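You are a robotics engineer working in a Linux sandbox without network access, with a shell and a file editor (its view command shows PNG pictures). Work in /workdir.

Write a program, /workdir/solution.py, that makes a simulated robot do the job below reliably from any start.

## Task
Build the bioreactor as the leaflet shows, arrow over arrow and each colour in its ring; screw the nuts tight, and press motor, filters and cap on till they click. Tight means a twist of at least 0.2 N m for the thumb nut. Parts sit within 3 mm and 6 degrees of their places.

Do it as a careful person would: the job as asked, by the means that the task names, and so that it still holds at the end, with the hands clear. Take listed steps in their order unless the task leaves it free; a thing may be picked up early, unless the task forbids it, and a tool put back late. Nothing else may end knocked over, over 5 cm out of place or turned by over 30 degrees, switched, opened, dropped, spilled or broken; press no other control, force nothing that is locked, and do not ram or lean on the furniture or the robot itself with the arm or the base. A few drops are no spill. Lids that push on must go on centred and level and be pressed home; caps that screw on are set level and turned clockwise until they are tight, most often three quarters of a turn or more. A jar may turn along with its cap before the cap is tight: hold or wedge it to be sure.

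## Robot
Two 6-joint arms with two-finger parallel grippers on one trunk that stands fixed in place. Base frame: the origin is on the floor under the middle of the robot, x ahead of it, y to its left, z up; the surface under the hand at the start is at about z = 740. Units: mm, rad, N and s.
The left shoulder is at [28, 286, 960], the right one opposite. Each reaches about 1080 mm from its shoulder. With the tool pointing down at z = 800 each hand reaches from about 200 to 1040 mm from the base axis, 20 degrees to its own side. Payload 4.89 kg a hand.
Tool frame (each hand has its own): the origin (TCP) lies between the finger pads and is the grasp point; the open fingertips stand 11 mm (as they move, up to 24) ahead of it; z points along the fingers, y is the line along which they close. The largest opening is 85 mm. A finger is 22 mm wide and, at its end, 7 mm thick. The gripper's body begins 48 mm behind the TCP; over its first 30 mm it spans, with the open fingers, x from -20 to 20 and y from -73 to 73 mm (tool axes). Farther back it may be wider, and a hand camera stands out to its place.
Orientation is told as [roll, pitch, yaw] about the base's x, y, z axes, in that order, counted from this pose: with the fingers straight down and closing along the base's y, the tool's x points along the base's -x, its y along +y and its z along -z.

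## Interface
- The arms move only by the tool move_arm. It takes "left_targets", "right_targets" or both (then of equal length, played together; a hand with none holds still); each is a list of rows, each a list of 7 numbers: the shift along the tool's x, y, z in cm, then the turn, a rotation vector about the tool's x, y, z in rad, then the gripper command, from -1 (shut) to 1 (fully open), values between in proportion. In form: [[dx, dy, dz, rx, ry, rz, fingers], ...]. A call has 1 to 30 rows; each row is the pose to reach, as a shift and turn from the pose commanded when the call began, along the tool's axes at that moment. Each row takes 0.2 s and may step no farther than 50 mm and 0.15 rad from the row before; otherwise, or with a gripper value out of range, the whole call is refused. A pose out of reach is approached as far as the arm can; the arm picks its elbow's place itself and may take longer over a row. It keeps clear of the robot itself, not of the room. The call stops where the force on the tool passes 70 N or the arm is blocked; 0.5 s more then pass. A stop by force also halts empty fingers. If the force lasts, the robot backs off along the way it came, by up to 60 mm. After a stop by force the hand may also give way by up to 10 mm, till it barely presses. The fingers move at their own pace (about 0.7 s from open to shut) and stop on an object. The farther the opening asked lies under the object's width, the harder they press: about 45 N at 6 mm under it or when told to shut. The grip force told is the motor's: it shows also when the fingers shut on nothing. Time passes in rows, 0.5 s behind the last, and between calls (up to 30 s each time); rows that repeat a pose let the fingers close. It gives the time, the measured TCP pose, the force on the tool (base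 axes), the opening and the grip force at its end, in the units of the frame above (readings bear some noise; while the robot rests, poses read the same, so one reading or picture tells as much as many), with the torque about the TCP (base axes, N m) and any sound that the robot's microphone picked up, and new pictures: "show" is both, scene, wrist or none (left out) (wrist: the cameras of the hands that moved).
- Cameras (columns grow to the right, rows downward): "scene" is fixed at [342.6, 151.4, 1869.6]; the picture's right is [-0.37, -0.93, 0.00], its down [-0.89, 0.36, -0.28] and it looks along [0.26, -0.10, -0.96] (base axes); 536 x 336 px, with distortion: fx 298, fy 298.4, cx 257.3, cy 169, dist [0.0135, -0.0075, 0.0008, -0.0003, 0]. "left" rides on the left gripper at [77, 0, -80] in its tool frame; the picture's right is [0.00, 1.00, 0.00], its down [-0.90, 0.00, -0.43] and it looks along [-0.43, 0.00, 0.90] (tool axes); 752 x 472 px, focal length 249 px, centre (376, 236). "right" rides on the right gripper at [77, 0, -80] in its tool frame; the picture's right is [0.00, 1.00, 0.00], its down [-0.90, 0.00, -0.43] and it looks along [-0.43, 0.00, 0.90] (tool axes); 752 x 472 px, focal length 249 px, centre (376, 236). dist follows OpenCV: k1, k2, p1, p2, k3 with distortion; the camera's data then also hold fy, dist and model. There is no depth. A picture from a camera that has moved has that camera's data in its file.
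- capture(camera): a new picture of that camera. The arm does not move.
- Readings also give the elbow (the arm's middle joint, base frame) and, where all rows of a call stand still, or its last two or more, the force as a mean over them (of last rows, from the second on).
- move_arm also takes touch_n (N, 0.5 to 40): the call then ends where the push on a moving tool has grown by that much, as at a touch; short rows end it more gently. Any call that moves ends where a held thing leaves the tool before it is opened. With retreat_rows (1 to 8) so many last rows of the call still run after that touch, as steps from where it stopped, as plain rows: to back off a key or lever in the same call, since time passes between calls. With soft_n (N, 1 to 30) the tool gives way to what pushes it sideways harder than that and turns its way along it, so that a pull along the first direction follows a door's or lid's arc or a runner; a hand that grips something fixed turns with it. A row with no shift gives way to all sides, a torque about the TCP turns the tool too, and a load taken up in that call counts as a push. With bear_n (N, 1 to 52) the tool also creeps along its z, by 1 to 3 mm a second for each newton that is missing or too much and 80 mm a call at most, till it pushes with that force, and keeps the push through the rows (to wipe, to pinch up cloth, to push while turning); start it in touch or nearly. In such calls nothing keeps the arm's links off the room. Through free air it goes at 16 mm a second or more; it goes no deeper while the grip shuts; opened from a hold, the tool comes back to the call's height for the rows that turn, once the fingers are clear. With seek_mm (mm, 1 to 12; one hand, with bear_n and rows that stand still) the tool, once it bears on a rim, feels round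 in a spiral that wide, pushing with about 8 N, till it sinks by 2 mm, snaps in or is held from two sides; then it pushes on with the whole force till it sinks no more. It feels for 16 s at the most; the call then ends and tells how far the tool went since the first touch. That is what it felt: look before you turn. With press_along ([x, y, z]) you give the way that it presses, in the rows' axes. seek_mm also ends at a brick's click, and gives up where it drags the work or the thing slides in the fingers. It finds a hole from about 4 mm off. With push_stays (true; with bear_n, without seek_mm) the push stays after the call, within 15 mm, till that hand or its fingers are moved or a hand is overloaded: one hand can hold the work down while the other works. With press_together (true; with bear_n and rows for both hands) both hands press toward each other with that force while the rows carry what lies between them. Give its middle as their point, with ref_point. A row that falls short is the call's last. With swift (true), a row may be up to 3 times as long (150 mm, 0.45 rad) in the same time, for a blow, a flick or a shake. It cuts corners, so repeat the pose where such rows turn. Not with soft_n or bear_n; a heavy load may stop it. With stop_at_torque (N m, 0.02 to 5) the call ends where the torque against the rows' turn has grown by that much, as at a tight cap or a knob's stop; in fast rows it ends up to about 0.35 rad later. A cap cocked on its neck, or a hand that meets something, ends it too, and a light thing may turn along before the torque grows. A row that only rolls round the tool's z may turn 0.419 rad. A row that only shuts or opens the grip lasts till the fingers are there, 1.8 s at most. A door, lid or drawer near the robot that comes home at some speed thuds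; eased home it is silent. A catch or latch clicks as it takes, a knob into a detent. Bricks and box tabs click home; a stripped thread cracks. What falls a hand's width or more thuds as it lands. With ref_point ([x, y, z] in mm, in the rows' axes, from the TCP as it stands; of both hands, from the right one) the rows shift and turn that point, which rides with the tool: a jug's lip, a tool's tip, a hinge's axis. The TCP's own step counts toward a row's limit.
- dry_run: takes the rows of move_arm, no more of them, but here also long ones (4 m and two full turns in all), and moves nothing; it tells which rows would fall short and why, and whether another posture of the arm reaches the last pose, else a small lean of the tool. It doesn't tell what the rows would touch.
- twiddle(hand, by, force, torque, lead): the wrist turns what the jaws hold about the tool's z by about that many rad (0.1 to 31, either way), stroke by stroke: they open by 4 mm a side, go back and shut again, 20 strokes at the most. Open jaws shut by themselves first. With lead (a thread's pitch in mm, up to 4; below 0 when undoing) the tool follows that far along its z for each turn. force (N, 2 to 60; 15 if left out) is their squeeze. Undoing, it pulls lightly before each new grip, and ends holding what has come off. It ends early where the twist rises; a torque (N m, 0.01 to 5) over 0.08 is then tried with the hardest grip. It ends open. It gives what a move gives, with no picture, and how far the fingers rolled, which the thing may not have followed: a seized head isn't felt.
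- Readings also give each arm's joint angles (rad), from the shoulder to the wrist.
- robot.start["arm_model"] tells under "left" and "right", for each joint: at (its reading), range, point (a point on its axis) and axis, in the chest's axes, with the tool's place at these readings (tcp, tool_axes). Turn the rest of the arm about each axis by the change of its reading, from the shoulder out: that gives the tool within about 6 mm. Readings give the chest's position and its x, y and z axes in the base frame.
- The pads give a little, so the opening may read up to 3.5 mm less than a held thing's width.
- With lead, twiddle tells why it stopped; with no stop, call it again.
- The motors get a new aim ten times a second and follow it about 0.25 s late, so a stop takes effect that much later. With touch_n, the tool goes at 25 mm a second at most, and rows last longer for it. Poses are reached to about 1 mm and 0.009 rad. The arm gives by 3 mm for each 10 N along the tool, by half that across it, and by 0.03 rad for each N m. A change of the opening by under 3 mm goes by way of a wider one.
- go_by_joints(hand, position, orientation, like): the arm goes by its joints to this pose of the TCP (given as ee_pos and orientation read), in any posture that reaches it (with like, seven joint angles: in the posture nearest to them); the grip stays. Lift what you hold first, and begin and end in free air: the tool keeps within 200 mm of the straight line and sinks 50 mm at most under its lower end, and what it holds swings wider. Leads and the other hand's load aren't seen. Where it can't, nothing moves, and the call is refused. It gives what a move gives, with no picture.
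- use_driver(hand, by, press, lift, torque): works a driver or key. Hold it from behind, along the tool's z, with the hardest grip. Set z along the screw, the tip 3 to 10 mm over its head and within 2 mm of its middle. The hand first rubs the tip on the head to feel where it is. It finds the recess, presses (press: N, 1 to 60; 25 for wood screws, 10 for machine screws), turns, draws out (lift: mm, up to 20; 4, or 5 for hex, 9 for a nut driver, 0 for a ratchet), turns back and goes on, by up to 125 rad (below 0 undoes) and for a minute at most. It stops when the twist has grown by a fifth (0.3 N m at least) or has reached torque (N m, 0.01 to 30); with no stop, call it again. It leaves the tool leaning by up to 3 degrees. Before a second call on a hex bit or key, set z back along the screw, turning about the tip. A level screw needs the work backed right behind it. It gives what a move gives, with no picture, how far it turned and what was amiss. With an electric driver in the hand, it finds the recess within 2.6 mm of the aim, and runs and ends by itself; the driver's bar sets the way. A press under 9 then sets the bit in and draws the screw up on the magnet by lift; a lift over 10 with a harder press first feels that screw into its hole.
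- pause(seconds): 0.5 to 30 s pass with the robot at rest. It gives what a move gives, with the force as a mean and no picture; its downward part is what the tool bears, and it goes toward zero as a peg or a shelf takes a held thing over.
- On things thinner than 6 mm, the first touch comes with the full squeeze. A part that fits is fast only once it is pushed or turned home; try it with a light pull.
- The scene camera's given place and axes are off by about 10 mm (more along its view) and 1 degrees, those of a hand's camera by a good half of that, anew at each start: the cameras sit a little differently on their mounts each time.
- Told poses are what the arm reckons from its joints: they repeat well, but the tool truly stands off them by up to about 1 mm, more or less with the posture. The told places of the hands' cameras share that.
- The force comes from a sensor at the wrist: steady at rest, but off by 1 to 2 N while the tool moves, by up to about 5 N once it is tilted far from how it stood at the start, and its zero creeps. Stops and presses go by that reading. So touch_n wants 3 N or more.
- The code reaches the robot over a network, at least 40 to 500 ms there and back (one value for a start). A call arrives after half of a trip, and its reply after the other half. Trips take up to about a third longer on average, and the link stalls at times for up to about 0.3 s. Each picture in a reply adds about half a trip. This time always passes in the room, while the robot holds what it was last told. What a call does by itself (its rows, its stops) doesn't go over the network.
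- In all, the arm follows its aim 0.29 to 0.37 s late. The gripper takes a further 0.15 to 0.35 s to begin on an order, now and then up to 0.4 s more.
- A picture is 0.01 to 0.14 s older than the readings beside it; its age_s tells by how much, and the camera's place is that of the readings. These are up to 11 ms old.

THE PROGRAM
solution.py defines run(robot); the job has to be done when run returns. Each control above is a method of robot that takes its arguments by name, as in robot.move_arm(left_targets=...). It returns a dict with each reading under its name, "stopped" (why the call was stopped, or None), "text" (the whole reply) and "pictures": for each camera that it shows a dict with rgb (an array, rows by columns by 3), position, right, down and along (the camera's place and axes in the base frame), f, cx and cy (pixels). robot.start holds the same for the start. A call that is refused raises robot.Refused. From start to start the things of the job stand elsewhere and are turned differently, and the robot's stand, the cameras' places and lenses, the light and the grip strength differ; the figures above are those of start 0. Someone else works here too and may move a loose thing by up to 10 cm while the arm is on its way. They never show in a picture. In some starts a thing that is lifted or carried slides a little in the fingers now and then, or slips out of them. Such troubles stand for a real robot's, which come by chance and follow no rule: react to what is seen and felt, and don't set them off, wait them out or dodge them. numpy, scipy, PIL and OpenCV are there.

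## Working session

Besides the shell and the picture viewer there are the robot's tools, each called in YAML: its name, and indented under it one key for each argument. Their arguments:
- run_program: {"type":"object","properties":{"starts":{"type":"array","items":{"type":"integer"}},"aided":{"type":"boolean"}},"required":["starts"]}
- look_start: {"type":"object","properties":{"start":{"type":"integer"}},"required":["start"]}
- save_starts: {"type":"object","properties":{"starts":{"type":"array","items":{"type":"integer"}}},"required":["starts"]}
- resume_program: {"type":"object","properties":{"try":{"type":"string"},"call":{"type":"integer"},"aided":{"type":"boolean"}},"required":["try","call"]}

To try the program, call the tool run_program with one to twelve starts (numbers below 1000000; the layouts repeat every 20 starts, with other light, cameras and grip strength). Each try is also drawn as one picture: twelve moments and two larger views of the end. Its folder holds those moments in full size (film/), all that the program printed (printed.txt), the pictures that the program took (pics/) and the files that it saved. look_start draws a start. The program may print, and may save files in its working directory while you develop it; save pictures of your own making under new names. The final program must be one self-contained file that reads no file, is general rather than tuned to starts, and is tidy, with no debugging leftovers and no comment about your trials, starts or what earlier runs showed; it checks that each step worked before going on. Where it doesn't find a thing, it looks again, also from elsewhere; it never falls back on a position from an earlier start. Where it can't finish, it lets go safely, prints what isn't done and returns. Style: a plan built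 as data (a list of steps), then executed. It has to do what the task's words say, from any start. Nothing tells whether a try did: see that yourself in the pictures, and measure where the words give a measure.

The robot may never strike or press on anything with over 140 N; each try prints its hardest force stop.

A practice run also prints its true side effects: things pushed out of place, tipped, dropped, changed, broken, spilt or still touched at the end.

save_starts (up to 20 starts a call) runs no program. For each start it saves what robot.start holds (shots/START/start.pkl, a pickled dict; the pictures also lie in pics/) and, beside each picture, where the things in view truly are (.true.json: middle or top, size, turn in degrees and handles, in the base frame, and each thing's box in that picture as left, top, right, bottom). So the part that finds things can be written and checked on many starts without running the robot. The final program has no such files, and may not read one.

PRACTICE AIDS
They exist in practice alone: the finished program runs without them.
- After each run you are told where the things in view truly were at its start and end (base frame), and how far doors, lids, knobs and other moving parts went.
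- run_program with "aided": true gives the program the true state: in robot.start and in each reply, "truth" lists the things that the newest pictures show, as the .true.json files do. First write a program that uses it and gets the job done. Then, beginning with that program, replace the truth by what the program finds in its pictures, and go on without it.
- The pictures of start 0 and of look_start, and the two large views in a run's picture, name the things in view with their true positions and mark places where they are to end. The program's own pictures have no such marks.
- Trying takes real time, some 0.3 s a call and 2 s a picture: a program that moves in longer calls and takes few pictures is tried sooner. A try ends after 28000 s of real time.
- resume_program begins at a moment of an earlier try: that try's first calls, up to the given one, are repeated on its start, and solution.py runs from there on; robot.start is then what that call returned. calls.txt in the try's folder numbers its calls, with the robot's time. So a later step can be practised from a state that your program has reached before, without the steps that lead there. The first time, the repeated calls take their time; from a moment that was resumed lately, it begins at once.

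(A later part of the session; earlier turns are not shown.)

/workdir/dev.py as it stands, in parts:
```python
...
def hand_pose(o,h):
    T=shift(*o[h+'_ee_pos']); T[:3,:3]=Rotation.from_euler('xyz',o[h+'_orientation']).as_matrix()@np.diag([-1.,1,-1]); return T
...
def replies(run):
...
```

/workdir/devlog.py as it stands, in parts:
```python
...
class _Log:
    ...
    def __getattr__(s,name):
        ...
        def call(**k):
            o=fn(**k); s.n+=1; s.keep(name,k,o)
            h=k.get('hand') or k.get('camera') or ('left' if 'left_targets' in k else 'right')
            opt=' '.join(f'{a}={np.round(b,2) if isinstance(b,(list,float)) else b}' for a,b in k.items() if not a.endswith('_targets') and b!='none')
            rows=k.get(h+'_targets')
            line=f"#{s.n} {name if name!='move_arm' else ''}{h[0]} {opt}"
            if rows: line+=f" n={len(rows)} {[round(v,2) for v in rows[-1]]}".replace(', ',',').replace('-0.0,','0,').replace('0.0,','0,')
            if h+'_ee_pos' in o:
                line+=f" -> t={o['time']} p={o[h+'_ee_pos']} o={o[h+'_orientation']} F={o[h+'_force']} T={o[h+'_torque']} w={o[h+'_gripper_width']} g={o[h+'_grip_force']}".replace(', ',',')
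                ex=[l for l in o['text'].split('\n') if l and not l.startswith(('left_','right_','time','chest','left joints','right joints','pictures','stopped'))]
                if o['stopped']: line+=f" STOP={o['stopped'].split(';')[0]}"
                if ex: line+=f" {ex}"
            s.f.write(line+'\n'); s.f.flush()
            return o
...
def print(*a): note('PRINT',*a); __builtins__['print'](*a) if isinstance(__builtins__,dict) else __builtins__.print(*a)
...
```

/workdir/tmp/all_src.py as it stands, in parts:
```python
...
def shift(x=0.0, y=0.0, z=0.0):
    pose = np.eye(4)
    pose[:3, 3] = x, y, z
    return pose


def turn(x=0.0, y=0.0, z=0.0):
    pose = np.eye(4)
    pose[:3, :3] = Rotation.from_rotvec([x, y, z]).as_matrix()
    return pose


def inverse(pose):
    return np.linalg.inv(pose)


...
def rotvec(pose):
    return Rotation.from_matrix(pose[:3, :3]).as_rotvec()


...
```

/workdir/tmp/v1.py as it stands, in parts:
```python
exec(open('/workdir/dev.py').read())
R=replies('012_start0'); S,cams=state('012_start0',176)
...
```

```bash
cd /workdir && ls -la --time-style=full-iso runs/006_start*/solution.py runs/013_start*/calls.log runs/013_start*/film.png runs/006_start*/*.pkl | awk '{print $7,$9}' | head -40; sed -n 150,175p runs/012_start0/calls.log | cut -c1-250
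```

```text
12:25:19.449938644 runs/006_start0/solution.py
12:25:48.333852221 runs/006_start0/survey.pkl
12:25:17.907707486 runs/006_start1/solution.py
12:25:48.001852209 runs/006_start1/survey.pkl
12:24:28.125449723 runs/006_start2/solution.py
12:24:58.005850382 runs/006_start2/survey.pkl
12:24:28.530947299 runs/006_start3/solution.py
12:24:59.013850418 runs/006_start3/survey.pkl
12:26:04.493601659 runs/006_start4/solution.py
12:26:30.757853772 runs/006_start4/survey.pkl
12:25:15.080838665 runs/006_start5/solution.py
12:25:44.645852086 runs/006_start5/survey.pkl
12:25:15.830338310 runs/006_start6/solution.py
12:25:46.437852152 runs/006_start6/survey.pkl
12:26:04.617145232 runs/006_start7/solution.py
12:26:31.997853817 runs/006_start7/survey.pkl
12:24:28.944363234 runs/006_start8/solution.py
12:24:57.245850354 runs/006_start8/survey.pkl
12:24:28.017498540 runs/006_start9/solution.py
12:24:59.001850418 runs/006_start9/survey.pkl
15:46:53.942293209 runs/013_start1/calls.log
00:00:00.000000000 runs/013_start1/film.png
14:15:07.474091952 runs/013_start2/calls.log
00:00:00.000000000 runs/013_start2/film.png
14:19:41.950101984 runs/013_start5/calls.log
00:00:00.000000000 runs/013_start5/film.png
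#161 r  n=1 [0,0,0,0,0,0,-0.42] -> t=521.1 p=[662.7,20.7,898.3] o=[0.002,-0.006,-2.918] F=[0.6,-1.1,0.1] T=[0.14,0.1,0.02] w=26.5 g=12.1
#162 r stop_at_torque=0.1 bear_n=3 n=15 [0,0,0,0,0,5.85,-0.42] -> t=526.3 p=[662.6,20.4,897.3] o=[-0.005,0.0,-2.485] F=[0.7,-0.3,3.2] T=[0.03,0.12,0.08] w=25.9 g=11.4
#163 r  n=1 [0,0,0,0,0,0,-0.19] -> t=527.6 p=[662.7,20.8,896.3] o=[-0.005,0.0,-2.487] F=[0.3,-0.3,0.5] T=[0.01,0.04,0.02] w=34.8 g=0.0
#164 r  n=16 [-0.03,0.02,-0.16,0,0,-5.8,-0.19] -> t=531.7 p=[662.5,21.1,898.0] o=[-0.004,-0.007,-2.965] F=[0.4,-0.7,0.4] T=[0.07,0.04,0.03] w=34.8 g=0.0
#165 r  n=1 [0,0,0,0,0,0,-0.42] -> t=533.0 p=[662.6,20.9,898.1] o=[-0.004,-0.007,-2.967] F=[0.6,-0.7,0.3] T=[0.03,0.05,0.01] w=26.5 g=12.0
#166 r stop_at_torque=0.1 bear_n=3 n=15 [0,0,0,0,0,5.75,-0.42] -> t=534.6 p=[662.9,20.8,897.8] o=[0.001,-0.005,2.499] F=[0.6,-0.3,1.0] T=[0.03,0.12,-0.04] w=25.9 g=11.5 STOP=stopped in row 3 (right hand): the torque grew by the amount asked
   >>   turned 40.2
#167 r  n=1 [0,0,0,0,0,0,-0.19] -> t=536.0 p=[662.9,20.8,897.8] o=[0.002,-0.005,2.503] F=[0.5,-0.1,0.5] T=[0.02,0.09,0.03] w=34.8 g=0.0
#168 r  n=3 [0,0,-0.01,0,0,-0.8,-0.19] -> t=537.3 p=[662.9,20.8,897.9] o=[0.002,-0.005,-2.979] F=[0.6,-0.6,0.4] T=[0.07,0.08,0.03] w=34.8 g=0.0
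#169 r  n=1 [0,0,0,0,0,0,-1.0] -> t=538.6 p=[662.8,21.0,898.0] o=[0.002,-0.005,-2.979] F=[0.3,0.6,0.7] T=[0.05,0.07,0.03] w=26.7 g=44.6
#170 r stop_at_torque=0.3 n=27 [0,0,0,0,0,0.8,-1.0] -> t=544.7 p=[662.8,20.8,897.9] o=[0.0,-0.005,2.505] F=[0.6,-0.6,0.6] T=[0.05,0.08,0.09] w=26.7 g=44.9
#171 r  n=1 [0,0,0,0,0,0,-0.19] -> t=546.0 p=[662.8,20.8,897.8] o=[0.0,-0.005,2.505] F=[0.4,-0.5,0.2] T=[0.07,0.06,0.02] w=34.8 g=0.2
#172 r  n=3 [0,0,-0.01,0,0,-0.8,-0.19] -> t=547.4 p=[662.8,20.8,897.9] o=[0.0,-0.005,-2.977] F=[0.4,-0.1,0.1] T=[0.0,0.09,0.04] w=34.8 g=0.1
#173 r  n=1 [0,0,0,0,0,0,-1.0] -> t=548.9 p=[662.8,20.9,897.9] o=[-0.002,-0.005,-2.979] F=[0.4,0.2,0.2] T=[0.03,0.08,0.07] w=25.9 g=44.6
#174 r stop_at_torque=0.3 n=27 [0,0,0,0,0,0.8,-1.0] -> t=555.0 p=[662.7,20.8,897.8] o=[-0.002,-0.005,2.508] F=[0.9,0.0,0.2] T=[0.0,0.15,0.14] w=25.9 g=44.6
#175 r  n=1 [0,0,0,0,0,0,-0.22] -> t=556.3 p=[662.7,20.8,897.8] o=[-0.002,-0.005,2.506] F=[0.6,-0.3,0.3] T=[0.03,0.11,0.03] w=33.2 g=0.0
#176 r show=wrist n=6 [-0.03,-0.01,-5.5,0,0,0,-0.22] -> t=558.2 p=[662.9,20.5,952.5] o=[-0.002,-0.004,2.506] F=[0.3,-0.4,-0.2] T=[0.07,0.06,0.02] w=33.2 g=0.0
   >>   refit head plate 0.64 [-1.19 -0.12  0.05] -0.0027
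   >>   refit nut 1 0.87 [ 1.18 -0.24 -0.  ] -0.0
   >> STATE 176 nut 2 cpu 19 wall 558
   >> END wall 558
```

```bash
cd /workdir && cat > tmp/e1.py <<'EOF'
exec(open('/workdir/dev.py').read())
R=replies(sys.argv[1])
cmd={h:hand_pose(R[0][3],h) for h in('left','right')}
a,b=int(sys.argv[2]),int(sys.argv[3])
for n,name,k,o in R[1:]:
    if name!='move_arm': continue
    h='left' if 'left_targets' in k else 'right'
    r=np.array(k[h+'_targets'][-1]); 
    c=cmd[h]@shift(*(10*r[:3]))@turn(*r[3:6])
    m=hand_pose(o,h)
    sp=bool(o['stopped']) or 'bear_n' in k
    e=np.r_[(m-c)[:3,3],1000*rotvec(m@inverse(c))]
    if a<=n<=b: print(n,h[0],len(k[h+'_targets']),(10*r[:3]).round(1),'e',e.round(1),'STOP' if sp else '', np.array(o[h+'_joint angles']).round(3).tolist())
    cmd[h]=m if sp else c
EOF
python3 tmp/e1.py 013_start5 1 62
```

```text
1 l 16 [113.3 471.6  30.7] e [ 0.1 -0.2  0.2  1.3  4.3 -0.5]  [-0.688, -0.244, 0.0, 1.993, 1.747, 1.574, -0.513]
2 r 12 [107.6 235.7  54.7] e [0.8 0.4 0.4 0.  0.  0. ]  [0.239, 0.066, 0.0, 1.766, 1.833, 1.571, 0.239]
3 r 14 [-259.2  -20.4  -19.6] e [ 0.7  0.  -0.2  1.8 -1.3 -0.3]  [0.131, 0.632, 0.0, 0.942, 1.578, 1.569, -1.265]
4 r 12 [ 174.6 -102.    29.2] e [-0.2 -0.1  0.5 -1.   3.8 -2.3]  [-0.119, 0.745, 0.0, 0.822, 1.562, 1.574, -2.735]
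5 r 23 [-26.1  72.9  -8.7] e [ 0.4  0.6 -0.3  1.  -3.2  0.8]  [-0.199, 0.562, 0.0, 1.108, 1.676, 1.567, -0.202]
6 r 16 [170.2 150.   -1.9] e [-0.  -0.1  0.1 -1.  -1.2  4.6]  [0.01, 0.192, 0.0, 1.621, 1.81, 1.573, 1.58]
7 r 13 [-199.1 -100.5    1.4] e [ 0.   0.1  0.9 -5.9 -4.  -3.7]  [-0.421, -0.086, 0.0, 1.916, 1.834, 1.573, -0.15]
8 r 7 [ 54.7 -98.9 -19.1] e [ 0.3  0.2  0.3 -2.1  0.4  1.9]  [-0.691, -0.241, 0.0, 1.993, 1.747, 1.569, -0.52]
9 l 11 [-290.9 -193.1   -1.3] e [ 0.1 -0.7 -0.2 -0.4 -0.4 -0.5]  [-0.194, 0.478, 0.0, 1.182, 1.663, 1.569, -0.541]
10 l 12 [ -94.7 -231.3    1.6] e [-0.1 -1.   0.1  1.6  1.6  3.3]  [0.161, 0.627, 0.0, 0.949, 1.574, 1.573, -1.407]
11 l 15 [ -18.8 -249.9   20.7] e [-0.1 -0.2 -0.5  3.6  3.6 -3.7]  [0.274, 0.089, 0.0, 1.745, 1.833, 1.573, 0.267]
12 l 16 [-79.  149.   -0.8] e [ 0.3 -0.6 -0.2  0.6  3.6 -1.5]  [-0.028, 0.134, 0.0, 1.691, 1.826, 1.567, 1.545]
13 l 14 [-180.3   79.4   -0.5] e [ 0.2 -0.7  0.4 -0.9  0.3 -2. ]  [-0.424, -0.086, 0.0, 1.918, 1.838, 1.567, -0.251]
14 l 17 [-171.  -309.7  221.8] e [-0.4 -0.  -0.2  1.1 -0.1  2. ]  [0.117, 0.714, 0.0, 1.452, 2.168, 1.573, -0.063]
15 l 9 [-0.6 -1.3 42.9] e [-0.  -0.1 -0.2  2.7 -2.4  5.3]  [0.119, 0.777, 0.0, 1.47, 2.248, 1.573, -0.061]
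16 l 1 [ 0. -0.  0.] e [-0.1 -0.  -0.3  2.7 -2.4 -1.7]  [0.119, 0.777, 0.0, 1.471, 2.248, 1.573, -0.068]
17 l 3 [ -0.   0. -25.] e [ 0.  -0.3 -0.2  3.1 -0.5  0.3]  [0.119, 0.742, 0.0, 1.459, 2.201, 1.573, -0.066]
18 l 15 [ -13.9 -235.3 -128.7] e [ 0.2 -0.7 -0.4 -0.1  4.2 -0.9]  [0.433, 0.785, 0.0, 1.014, 1.798, 1.567, 0.241]
19 l 2 [-0.9  0.7  9.8] e [ 0.6 -0.3 -0.3 -0.8  4.9 -3.5]  [0.431, 0.794, 0.0, 1.023, 1.817, 1.567, 0.218]
20 l 19 [ 0.4 -0.4 31.2] e [ 0.1 -0.2  3.4 -0.1  3.2 -4.5] STOP [0.433, 0.812, 0.0, 1.065, 1.876, 1.571, 0.222]
21 l 1 [0. 0. 0.] e [ 0.2 -0.1  0.  -0.4 -2.   3. ]  [0.433, 0.813, 0.0, 1.063, 1.876, 1.571, 0.225]
22 l 6 [ -0.1   0.  -55. ] e [-0.3 -0.2 -0.3 -0.4 -2.   3. ]  [0.433, 0.775, 0.0, 0.986, 1.763, 1.571, 0.225]
23 l 23 [ 389.9  520.5 -113.6] e [-3.4 -1.9 -0.4  1.6 -1.6  1.5]  [-0.689, -0.251, 0.0, 1.998, 1.751, 1.573, -0.517]
24 r 21 [-343.   481.2  134.6] e [ 0.1  0.2 -0.2  2.2 -0.9 -2.7]  [0.173, 0.948, 0.0, 0.728, 1.677, 1.567, 0.002]
25 r 13 [ 0.4  0.1 58.1] e [ 0.4 -0.3 -0.5 -1.7  3.5  0.8]  [0.175, 0.984, 0.0, 0.806, 1.787, 1.574, -0.003]
26 r 1 [-0.  0.  0.] e [ 0.5 -0.2 -0.2 -1.3  1.5  0.8]  [0.175, 0.984, 0.0, 0.806, 1.787, 1.574, -0.003]
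27 r 3 [  0.1  -0.1 -25. ] e [ 0.2 -0.1 -0.9 -1.7  3.5  0.8]  [0.175, 0.969, 0.0, 0.775, 1.738, 1.574, -0.003]
28 r 14 [ 123.9  137.5 -133.1] e [-0.3  0.4 -0.5 -4.5 -0.7 -0.6]  [0.365, 0.654, 0.0, 0.995, 1.648, 1.578, 0.03]
29 r 2 [-1.1 -0.5  9.1] e [-0.1  0.1 -0.8 -4.9  3.4  4.5]  [0.361, 0.663, 0.0, 1.002, 1.656, 1.573, 0.017]
30 r 30 [ -0.9   0.3 100.4] e [-0.2 -0.7 -0.6 -1.6 -2.8  2.1]  [0.361, 0.714, 0.0, 1.182, 1.897, 1.573, 0.026]
31 r 6 [-0.   0.   7.2] e [-0.2 -0.3  2.6 -3.5 -3.5  2.1] STOP [0.361, 0.717, 0.0, 1.187, 1.904, 1.574, 0.026]
32 r 1 [ 0. -0.  0.] e [ 0.1 -0.1  0.   0.   0.   0. ]  [0.361, 0.717, 0.0, 1.187, 1.904, 1.574, 0.026]
33 r 6 [ -0.1  -0.2 -55. ] e [-0.3 -0.6 -0.3 -0.   0.   0. ]  [0.361, 0.677, 0.0, 1.108, 1.787, 1.574, 0.026]
34 r 14 [  61.3 -382.4   32.9] e [-0.6  0.  -1.1 -0.   9.2 -2. ]  [-0.175, 0.609, 0.0, 1.306, 1.906, 1.573, 0.686]
35 r 12 [-1.5  0.4 55.2] e [-1.   0.5 -1.3  6.3  8.  -3.1]  [-0.176, 0.66, 0.0, 1.377, 2.037, 1.566, 0.684]
36 r 1 [-0.  0.  0.] e [-1.   0.5 -1.   4.8  6.7 -3.1]  [-0.176, 0.66, 0.0, 1.377, 2.039, 1.566, 0.684]
37 r 10 [  0.2   0.4 -86. ] e [-0.6 -0.  -1.7  6.3  8.  -3.1]  [-0.176, 0.583, 0.0, 1.271, 1.855, 1.566, 0.684]
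38 r 19 [298.5 208.  -20.9] e [ 0.1 -0.1 -0.2  2.5  5.6 -0.3]  [0.321, 0.716, 0.0, 0.993, 1.71, 1.569, 0.857]
39 r 2 [-0.4  0.9  8.1] e [-0.2  0.   0.2 -1.3  3.2  3.6]  [0.323, 0.721, 0.0, 1.004, 1.726, 1.569, 0.857]
40 r 30 [-0.3 -0.1 80.8] e [ 0.4 -0.3  1.1  4.8  5.4 -2.1]  [0.318, 0.773, 0.0, 1.121, 1.894, 1.559, 0.862]
41 r 1 [-0.  -0.   1.2] e [ 0.4 -0.2  2.3  4.8  5.4 -2.1]  [0.318, 0.773, 0.0, 1.121, 1.894, 1.559, 0.862]
42 r 1 [0. 0. 0.] e [ 0.3 -0.3  2.3  4.8  5.4 -2.1]  [0.318, 0.773, 0.0, 1.121, 1.894, 1.559, 0.862]
43 r 6 [  0.5   0.5 -55. ] e [ 0.1 -0.2 -0.5  4.8  5.4 -2.1]  [0.319, 0.737, 0.0, 1.049, 1.784, 1.559, 0.862]
44 r 15 [-178.  -316.9   11.6] e [-0.  -0.2 -0.8  3.   6.4 -2. ]  [-0.187, 0.497, 0.0, 1.482, 1.979, 1.573, -1.248]
45 r 13 [ 0.2  0.9 57.3] e [-0.3  0.2 -1.   1.3  7.4 -2.9]  [-0.187, 0.559, 0.0, 1.55, 2.107, 1.573, -1.246]
46 r 1 [-0. -0.  0.] e [-0.3  0.2 -0.9  1.3  7.4 -2.9]  [-0.187, 0.559, 0.0, 1.55, 2.107, 1.573, -1.246]
47 r 11 [  0.2  -0.  -98. ] e [-0.4  0.2 -0.5  1.3  7.4 -2.9]  [-0.187, 0.459, 0.0, 1.428, 1.888, 1.573, -1.246]
48 r 20 [-356.4  222.2  -22.6] e [ 0.4  0.4 -0.1 -0.8  3.4 -3.1]  [0.408, 0.719, 0.0, 0.955, 1.676, 1.574, -1.148]
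49 r 2 [-0.  -0.8  8.8] e [ 0.3  0.2  0.1 -2.8 -0.6 -2.5]  [0.408, 0.723, 0.0, 0.969, 1.693, 1.574, -1.15]
50 r 30 [-0.7  0.2 89.2] e [ 0.4  0.1  0.4 -0.8  4.4 -2.1]  [0.407, 0.78, 0.0, 1.1, 1.874, 1.569, -1.15]
51 r 4 [-0.   0.   4.8] e [ 0.4 -0.   2.6 -0.8  3.4 -2.1]  [0.407, 0.782, 0.0, 1.105, 1.881, 1.569, -1.15]
52 r 1 [0. 0. 0.] e [ 0.4  0.1  2.6 -0.8  4.4 -2.1]  [0.407, 0.782, 0.0, 1.103, 1.881, 1.569, -1.15]
53 r 6 [ -0.    0.3 -55. ] e [ 0.3  0.2 -0.1 -0.8  4.4 -2.1]  [0.407, 0.745, 0.0, 1.031, 1.772, 1.569, -1.15]
54 r 17 [364.1 -72.8 -14.1] e [-0.1 -0.2 -0.8  0.   9.4 -0.3]  [-0.098, 0.592, 0.0, 1.255, 1.843, 1.569, 0.059]
55 r 13 [-0.4 -0.2 59.4] e [-0.5  0.5 -0.7 -2.6  5.7  3.5]  [-0.098, 0.637, 0.0, 1.344, 1.983, 1.573, 0.059]
56 r 1 [-0.  0.  0.] e [-0.5  0.5 -0.6 -2.6  5.7  3.5]  [-0.098, 0.637, 0.0, 1.344, 1.984, 1.573, 0.059]
57 r 3 [ -0.1  -0.1 -30. ] e [ 0.   0.2 -1.1 -2.6  5.7  3.5]  [-0.098, 0.611, 0.0, 1.304, 1.92, 1.573, 0.059]
58 r 17 [ 90.4 335.4 -23.5] e [ 0.6  0.3 -0.2  4.8  0.7 -0.8]  [0.367, 0.782, 0.0, 0.951, 1.744, 1.567, -0.141]
59 r 3 [ 1.3  0.6 10.6] e [ 0.2 -0.4 -0.5  1.7  0.1  1.2]  [0.368, 0.787, 0.0, 0.967, 1.758, 1.574, -0.148]
60 r 16 [-0.6  0.3 24.8] e [ 0.4  0.4  1.5  0.7  1.8 -2.7]  [0.37, 0.805, 0.0, 0.995, 1.801, 1.573, -0.14]
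61 r 1 [-0. -0.  0.] e [ 0.2  0.3  0.2  0.7  1.8 -2.7]  [0.37, 0.806, 0.0, 0.998, 1.805, 1.573, -0.14]
62 r 6 [ -0.1  -0.1 -55. ] e [ 0.3  0.2 -0.  -1.   0.9 -2.7]  [0.37, 0.778, 0.0, 0.904, 1.684, 1.573, -0.14]
```

```bash
cd /workdir && grep -B2 -h "left the tool\|thud" runs/*/calls.log | cut -c1-330; grep -c "step " runs/*/calls.log; grep -h "PRINT" runs/*/calls.log | sort | uniq -c
```

```text
#27 move_arm left {} n=3 last=[0.0, 0.0, 2.5, 0.0, 0.0, 0.0, -0.318] -> t=55.6 p=[582.8, 220.2, 774.8] o=[0.007, 0.011, 0.0] F=[-0.4, 0.9, 0.1] T=[-0.13, -0.07, -0.01] w=28.9 g=0.1
#28 move_arm left {} n=1 last=[0.0, 0.0, 0.0, 0.0, 0.0, 0.0, -1.0] -> t=57.1 p=[582.8, 220.1, 775.3] o=[0.007, 0.011, 0.0] F=[0.5, -0.5, 1.6] T=[-0.04, 0.06, 0.01] w=0.0 g=34.8
#29 move_arm left {} n=9 last=[-0.0, 0.0, -16.741, 0.0, -0.0, 0.0, -1.0] -> t=58.2 p=[582.6, 220.5, 780.3] o=[0.007, 0.012, 0.0] F=[-0.4, 0.9, -0.1] T=[-0.14, -0.05, 0.0] w=0.0 g=36.5 STOP=stopped in row 3 (left hand): the held thing left the tool; the commanded pose is now the measured one ['stopped in row 3 (left hand): the he
--
#66 l  n=1 [0,0,0,0,0,0,-1.0] -> t=213.7 p=[758.3,352.2,775.4] o=[0.0,0.0,-0.464] F=[-1.2,0.5,0.3] T=[0.17,-0.19,0.09] w=44.0 g=44.5
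#67 l  n=3 [0,0,-2.5,0,0,0,-1.0] -> t=215.0 p=[758.9,352.0,801.3] o=[0.0,0.0,-0.464] F=[-0.6,-0.8,-4.7] T=[0.11,-0.07,-0.01] w=44.0 g=44.2
#68 l show=wrist n=22 [-10.77,-39.57,-12.69,0,0,-1.72,-1.0] -> t=218.7 p=[720.5,158.9,945.5] o=[0.005,0.003,0.372] F=[0.5,1.4,-0.9] T=[-0.15,0.05,-0.01] w=0.0 g=23.6 STOP=stopped in row 15 (left hand): the held thing left the tool ['heard: thud']
--
#33 l  n=1 [0,0,0,0,0,0,-1.0] -> t=137.6 p=[784.6,240.4,775.9] o=[-0.004,-0.002,-0.274] F=[0.6,-0.3,0.3] T=[0.01,0.02,-0.01] w=43.0 g=43.2
#34 l  n=3 [0,-0.01,-2.5,0,0,0,-1.0] -> t=139.1 p=[784.0,240.5,800.9] o=[-0.004,-0.002,-0.274] F=[0.0,0.1,-4.6] T=[-0.01,-0.02,0.0] w=43.0 g=42.6
#35 l show=wrist n=15 [-1.48,-25.67,-12.73,0,0,-0.2,-1.0] -> t=141.8 p=[781.5,227.1,948.2] o=[-0.007,-0.004,-0.265] F=[0.1,1.2,-1.4] T=[-0.1,-0.02,0.02] w=0.0 g=34.2 STOP=stopped in row 9 (left hand): the held thing left the tool
--
   >>   refit sampling pipe 0.73 [ 0.36 -0.43 -0.01] 0.6981
#74 r  n=1 [0,0,0,0,0,0,-1.0] -> t=279.4 p=[789.8,-405.4,877.9] o=[0.002,-0.001,-0.871] F=[0.0,0.2,-0.1] T=[-0.02,0.03,-0.01] w=16.1 g=42.5
#75 r  n=10 [-0.01,0.02,-8.6,0,0,0,-1.0] -> t=282.5 p=[789.7,-405.5,963.0] o=[0.002,-0.001,-0.871] F=[-0.3,-0.2,-0.8] T=[0.02,-0.01,-0.03] w=0.0 g=34.7 STOP=stopped in row 10 (right hand): the held thing left the tool
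runs/008_start0/calls.log:0
runs/009_start0/calls.log:0
runs/010_start0/calls.log:6
runs/011_start0/calls.log:2
runs/012_start0/calls.log:4
runs/013_start1/calls.log:7
runs/013_start2/calls.log:9
runs/013_start5/calls.log:9
      1    >> PRINT Not done: no hand can bring the motor to its place
      1    >> PRINT Not done: the fingers met something at the nut 3
      1    >> PRINT Not done: the motor does not go in
      1    >> PRINT ^^
      2    >> PRINT head plate: the head plate is not where it was
      1    >> PRINT head plate: the head plate slipped out of the fingers
      3    >> PRINT motor: no hand can bring the motor to its place
      2    >> PRINT motor: the motor did not click
      3    >> PRINT motor: the motor does not go in
      1    >> PRINT nut 1: the nut 1 is not where it was
      1    >> PRINT nut 3: the nut 3 is not where it was
      2    >> PRINT nuts: the fingers met something at the nut 3
      2    >> PRINT nuts: the nuts do not get tight
      1    >> PRINT sampling pipe: the sampling pipe slipped out of the fingers
```

```bash
cd /workdir && for r in runs/01*/calls.log; do echo == $r; grep "step \|in hand\|lowered\|sought" $r | awk '/step/{printf "\n%s %s %s:",$3,$4,$5; next} {sub(/ *>> +/,""); printf " | %s",$0}' | sed 's/  */ /g; s/\[ /[/g' | cut -c1-420; echo; done; python3 - <<'EOF'
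exec(open('/workdir/dev.py').read())
R=replies('013_start5'); o=[r for r in R if r[0]==69][0][3]; print(o.keys()); print(o['text'])
EOF
```

```text
== runs/010_start0/calls.log

yellow bottle right: | in hand 0.62 [0.88 -0.19 -0.43] [0.004 -0.013 -0. ] | in hand 0.64 [0.4 0.05 -0.58] [0. -0.003 0. ] | lowered [-0.33 -0.36 1.33]
green bottle right: | in hand 0.7 [0.01 -0.06 0.03] [0.003 0.003 -0. ] | in hand 0.71 [-0. 0.07 -0.01] [-0.003 0.005 0. ] | lowered [-0.32 0.02 -0.22]
blue bottle right: | in hand 0.56 [-0.22 0.03 0.22] [-0.002 -0.003 0. ] | in hand 0.59 [-0.08 0.01 0.13] [-0.002 0.001 -0. ] | lowered [0.41 0.7 -0.15]
vessel left 0.4: | in hand 0.39 [-0.1 0.35 -0.05] [0.004 -0.001 -0. ] | in hand 0.47 [-0.07 0.16 0.33] [0.004 -0.002 -0. ] | lowered [-0.49 0.11 17.54] | sought [0.41 -0.79 -0.46]
gasket right 6.6: | in hand 0.72 [-0.12 -0.53 0.15] [-0.001 -0.003 0. ] | in hand 0.72 [0.03 -0.14 -0.11] [-0. 0.002 -0. ] | lowered [0.23 0.45 1.16]
head plate left:

== runs/011_start0/calls.log

head plate left: | in hand 0.3 [-0.08 -0.05 1.03] [0.005 -0.025 -0. ] | in hand 0.56 [0.28 0. 2.24] [0.003 -0.011 0.004] | lowered [-0.42 -0.07 19.05] | sought [-2.52 -1.77 1.15]
nut 1 left: | in hand 0.91 [-0.18 -0.03 0.02] [0. -0.006 -0. ] | in hand 0.87 [-0.05 -0.03 0.05] [0.001 -0.003 -0. ] | lowered [-0.07 0.93 -2.46]

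== runs/012_start0/calls.log

head plate left:
head plate right: | in hand 0.71 0.69 [0.06 0.01 0.21] [-0. 0.006 -0. ] | in hand 0.72 0.7 [0.02 0.01 0.27] [0. 0.005 0. ] | lowered [-0.07 -0.4 17.05] | sought [-0.87 -0.5 -0.15]
nut 1 right:
nut 1 right: | in hand 0.69 0.68 [-0.74 0.07 0.72] [0. -0.011 -0. ] | in hand 0.68 0.68 [-0.74 0.06 0.72] [-0. -0.013 -0. ] | lowered [0.29 -0.33 -0.41]

== runs/013_start1/calls.log

vessel left 0.4: | in hand 0.33 0.65 [-0.17 -0.17 4.31] [-0.013 0.007 0. ] | in hand 0.56 0.72 [-1.08 0.3 0.19] [-0.001 -0.012 0. ] | lowered [0.23 -1.14 11.37] | sought [0.23 -0.94 -3.53]
gasket left 6.6: | in hand 0.61 0.74 [-0.03 0.41 0.33] [0.004 -0.006 0. ] | in hand 0.75 0.74 [0. 0.07 0.14] [0.003 0.001 0. ] | lowered [0.72 0.18 1.4 ]
head plate left: | in hand 0.65 0.65 [0.23 0.12 -0.16] [0.001 0.004 -0.006] | in hand 0.65 0.66 [0.55 0.05 -0.93] [-0.007 -0.026 -0.008] | lowered [0.74 -0.62 20. ] | sought [2.34 -0.12 14. ] | in hand 0.27 0.44 [0.2 0.21 -0.5 ] [0.018 0.091 -0.02 ] | in hand 0.42 0.5 [-0.87 -0.09 0.58] [0.008 0.071 -0.036] | lowered [0.59 -0.26 20.35] | sought [3.59 -3.16 15.55] | in hand 0.26 0.46 [-0.25 0.19 1.03] [0.023 0.103 -0.
nut 1 left: | in hand 0.9 0.92 [-0.78 -0.02 0.67] [0.003 -0.01 0. ] | in hand 0.91 0.92 [-0.77 -0.04 0.68] [0.005 -0.013 -0. ] | lowered [0.15 0.74 -0. ]
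nut 2 left: | in hand 0.75 0.81 [-0.65 -0. 0.33] [-0.001 -0.007 0. ] | in hand 0.82 0.87 [-0.65 -0.03 0.35] [0.001 -0.006 0. ] | lowered [-0.29 -0.48 5.61] | sought [-0.69 1.22 0.11]
nut 3 right:
nut 3 right: | in hand 0.67 0.69 [-1.5 0.01 1.6 ] [0.001 -0.045 0. ] | in hand 0.68 0.7 [-1.16 0.01 1.23] [-0.001 -0.015 -0. ] | lowered [-0.53 0.34 5.11] | sought [-1.43 0.54 0.01]

== runs/013_start2/calls.log

head plate left:
head plate left:
head plate left: | in hand 0.63 0.64 [0.07 -0.09 -0.02] [-0.003 -0. -0.005] | in hand 0.63 0.65 [0.05 -0.08 -0.03] [-0.003 0. -0.005] | lowered [0.35 -0.16 -0.46]
stirrer right 3.3: | in hand 0.62 0.66 [-0.71 -0.09 0.59] [0.002 0.006 -0. ] | in hand 0.65 0.69 [-0.61 -0.05 0.59] [0.001 -0.005 0. ] | lowered [-0.17 0.04 -0.9 ]
sampling pipe right:
sampling pipe right: | in hand 0.78 0.87 [-0.82 -0. 0.61] [0.001 -0.036 0. ] | in hand 0.73 0.83 [0.5 0.01 -0.31] [0. -0.108 0. ] | lowered [-0.41 0.14 -1.73]
sparger right 7.4: | in hand 0.72 0.81 [-3.14 0.09 3.77] [0.003 -0.012 -0. ] | in hand 0.72 0.83 [-3.36 0.07 4.04] [0.004 -0.022 -0. ] | lowered [-0.2 -0.19 -1.23]
condenser right 2.1: | in hand 0.71 0.76 [-0.29 -0.05 0.57] [-0.002 0.009 -0. ] | in hand 0.76 0.79 [-0.33 -0.05 0.67] [-0.001 0.008 0. ] | lowered [0.11 0.31 -0.89]
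motor right 0.5: | in hand 0.59 0.66 [-0.54 -0.11 1.24] [0.001 0.002 0. ] | in hand 0.58 0.68 [-0.47 -0.07 1.17] [0.001 0.003 0. ] | lowered [0.26 0.66 0.35] | lowered [0.25 0.23 6.6 ]

== runs/013_start5/calls.log

head plate left: | in hand 0.47 0.62 [0.06 -0.04 -0.2 ] [-0.003 -0.003 -0.015] | in hand 0.64 0.64 [0.01 0.01 -0.03] [0.001 -0. -0. ] | lowered [-0.33 0.17 -0.43]
stirrer right 3.4: | in hand 0.67 0.68 [-0.09 -0.05 0.36] [-0.006 -0.004 -0.001] | in hand 0.66 0.66 [-0.26 -0.07 0.63] [-0.004 -0.003 -0. ] | lowered [0.3 0.08 -0.48]
sampling pipe right: | in hand 0.77 0.84 [-2.46 -0.05 3.88] [-0.003 -0.058 0. ] | in hand 0.76 0.85 [-1.01 -0.06 1.34] [-0.002 -0.031 -0. ] | lowered [0.78 -0.13 -1.41]
sparger right 7.3: | in hand 0.7 0.81 [-2.11 -0.04 2.41] [0.003 -0.031 -0. ] | in hand 0.66 0.78 [-1.38 -0.01 1.56] [0.003 -0.044 0. ] | lowered [0.13 0.06 -1.2 ]
condenser right 2.0: | in hand 0.65 0.7 [-1.64 0.01 2.36] [-0.004 0.023 -0. ] | in hand 0.69 0.71 [-2.67 0.02 0.2 ] [0. 0.127 -0. ] | lowered [0.26 0.75 -1.1 ]
motor right 1.4: | in hand 0.59 0.66 [-0.02 0.22 0.17] [-0.004 0.02 0.001] | in hand 0.58 0.63 [-0.33 0.23 0.44] [-0.006 0.011 0.001] | lowered [0.38 -0.26 0.55] | lowered [0.24 0.43 -3.3 ]
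motor right 1.4: | in hand 0.56 0.7 [0.42 0.27 0.07] [0.003 0.013 0. ] | in hand 0.68 0.67 [-0.16 0.06 0.19] [0.001 0.002 0.001] | lowered [0.07 -0.65 20.42] | sought [-2.73 1.15 16.12] | in hand 0.34 0.62 [0.67 0.03 -0.91] [0.004 -0.1 0.001] | in hand 0.65 0.64 [-0.07 -0.02 0.02] [0. -0.002 -0. ] | lowered [-0.49 0.02 17.78] | sought [1.11 -0.78 17.48] | in hand 0.54 0.64 [-0.42 -0. 0.23] [0.005 0.026 0. ] | in hand
motor right 1.3: | in hand 0.61 0.65 [-0.3 0.19 0.32] [-0. 0.021 0. ] | in hand 0.61 0.63 [-0.37 0.14 0.38] [-0.002 0.014 0. ] | lowered [-0.03 0.08 17.99] | sought [1.17 -0.72 17.79] | in hand 0.55 0.64 [-0.24 0.15 0.14] [-0.009 0.021 0. ] | in hand 0.58 0.67 [-0.15 0.13 0.08] [-0.009 0.022 0. ] | lowered [-0.03 0.07 17.49] | sought [-1.43 -1.23 17.19] | in hand 0.63 0.65 [0.3 0.17 -0.36] [-0.003 -0.002 0. ] | in ha
motor right 1.3: | in hand 0.59 0.65 [-0.15 0.13 0.59] [-0.001 0.011 0. ] | in hand 0.63 0.66 [-0.21 0.14 0.64] [-0.003 0.012 0.001] | lowered [-0.2 0.21 18.58] | sought [1. -2.59 18.38] | in hand 0.5 0.64 [-0.16 0.11 0.41] [-0.006 0.034 -0. ] | in hand 0.67 0.67 [0.05 0.08 -0.08] [0.003 0.003 0. ] | lowered [-0.14 0.01 17.75] | sought [-2.24 3.21 17.75] | in hand 0.67 0.65 [0.05 0.04 -0.14] [0.002 -0.012 0. ] | in h

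dict_keys(['stopped', 'text', 'time', 'left_ee_pos', 'left_orientation', 'left_force', 'left_torque', 'left_gripper_width', 'left_grip_force', 'left_joint angles', 'left_elbow', 'right_ee_pos', 'right_orientation', 'right_force', 'right_torque', 'right_gripper_width', 'right_grip_force', 'right_joint angles', 'right_elbow', "right joints allow a turn about the tool's z of", 'chest position', 'chest axes', 'heard', 'stopped in row 15 (right hand)', 'pictures'])
time: 234.1
left_ee_pos: [439.0, 559.2, 1060.7]
left_orientation: [0.003, 0.0, 0.173]
left_force: [0.6, 0.8, -0.1]
left_torque: [-0.1, 0.08, -0.02]
left_gripper_width: 85.1
left_grip_force: 0.2
left_joint angles: [-0.688, -0.251, 0.0, 1.998, 1.751, 1.574, -0.515]
left_elbow: [-16.9, 348.2, 1372.0]
right_ee_pos: [714.2, -30.3, 954.5]
right_orientation: [0.002, -0.006, 0.339]
right_force: [-0.3, 0.5, -0.9]
right_torque: [-0.09, -0.07, 0.02]
right_gripper_width: 31.6
right_grip_force: 39.1
right_joint angles: [0.36, 0.681, 0.0, 1.133, 1.819, 1.569, 0.023]
right_elbow: [307.9, -318.9, 1289.9]
right joints allow a turn about the tool's z of: [2.967, -2.967]
chest position: [-0.0, -0.0, 959.9]
chest axes: [[1.0, 0.0, 0.0], [0.0, 1.0, 0.0], [0.0, 0.0, 1.0]]
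heard: snap
stopped in row 15 (right hand): the force on the tool changed by as much as was asked; the commanded pose now lies on the row's line, as far along as the tool got
```

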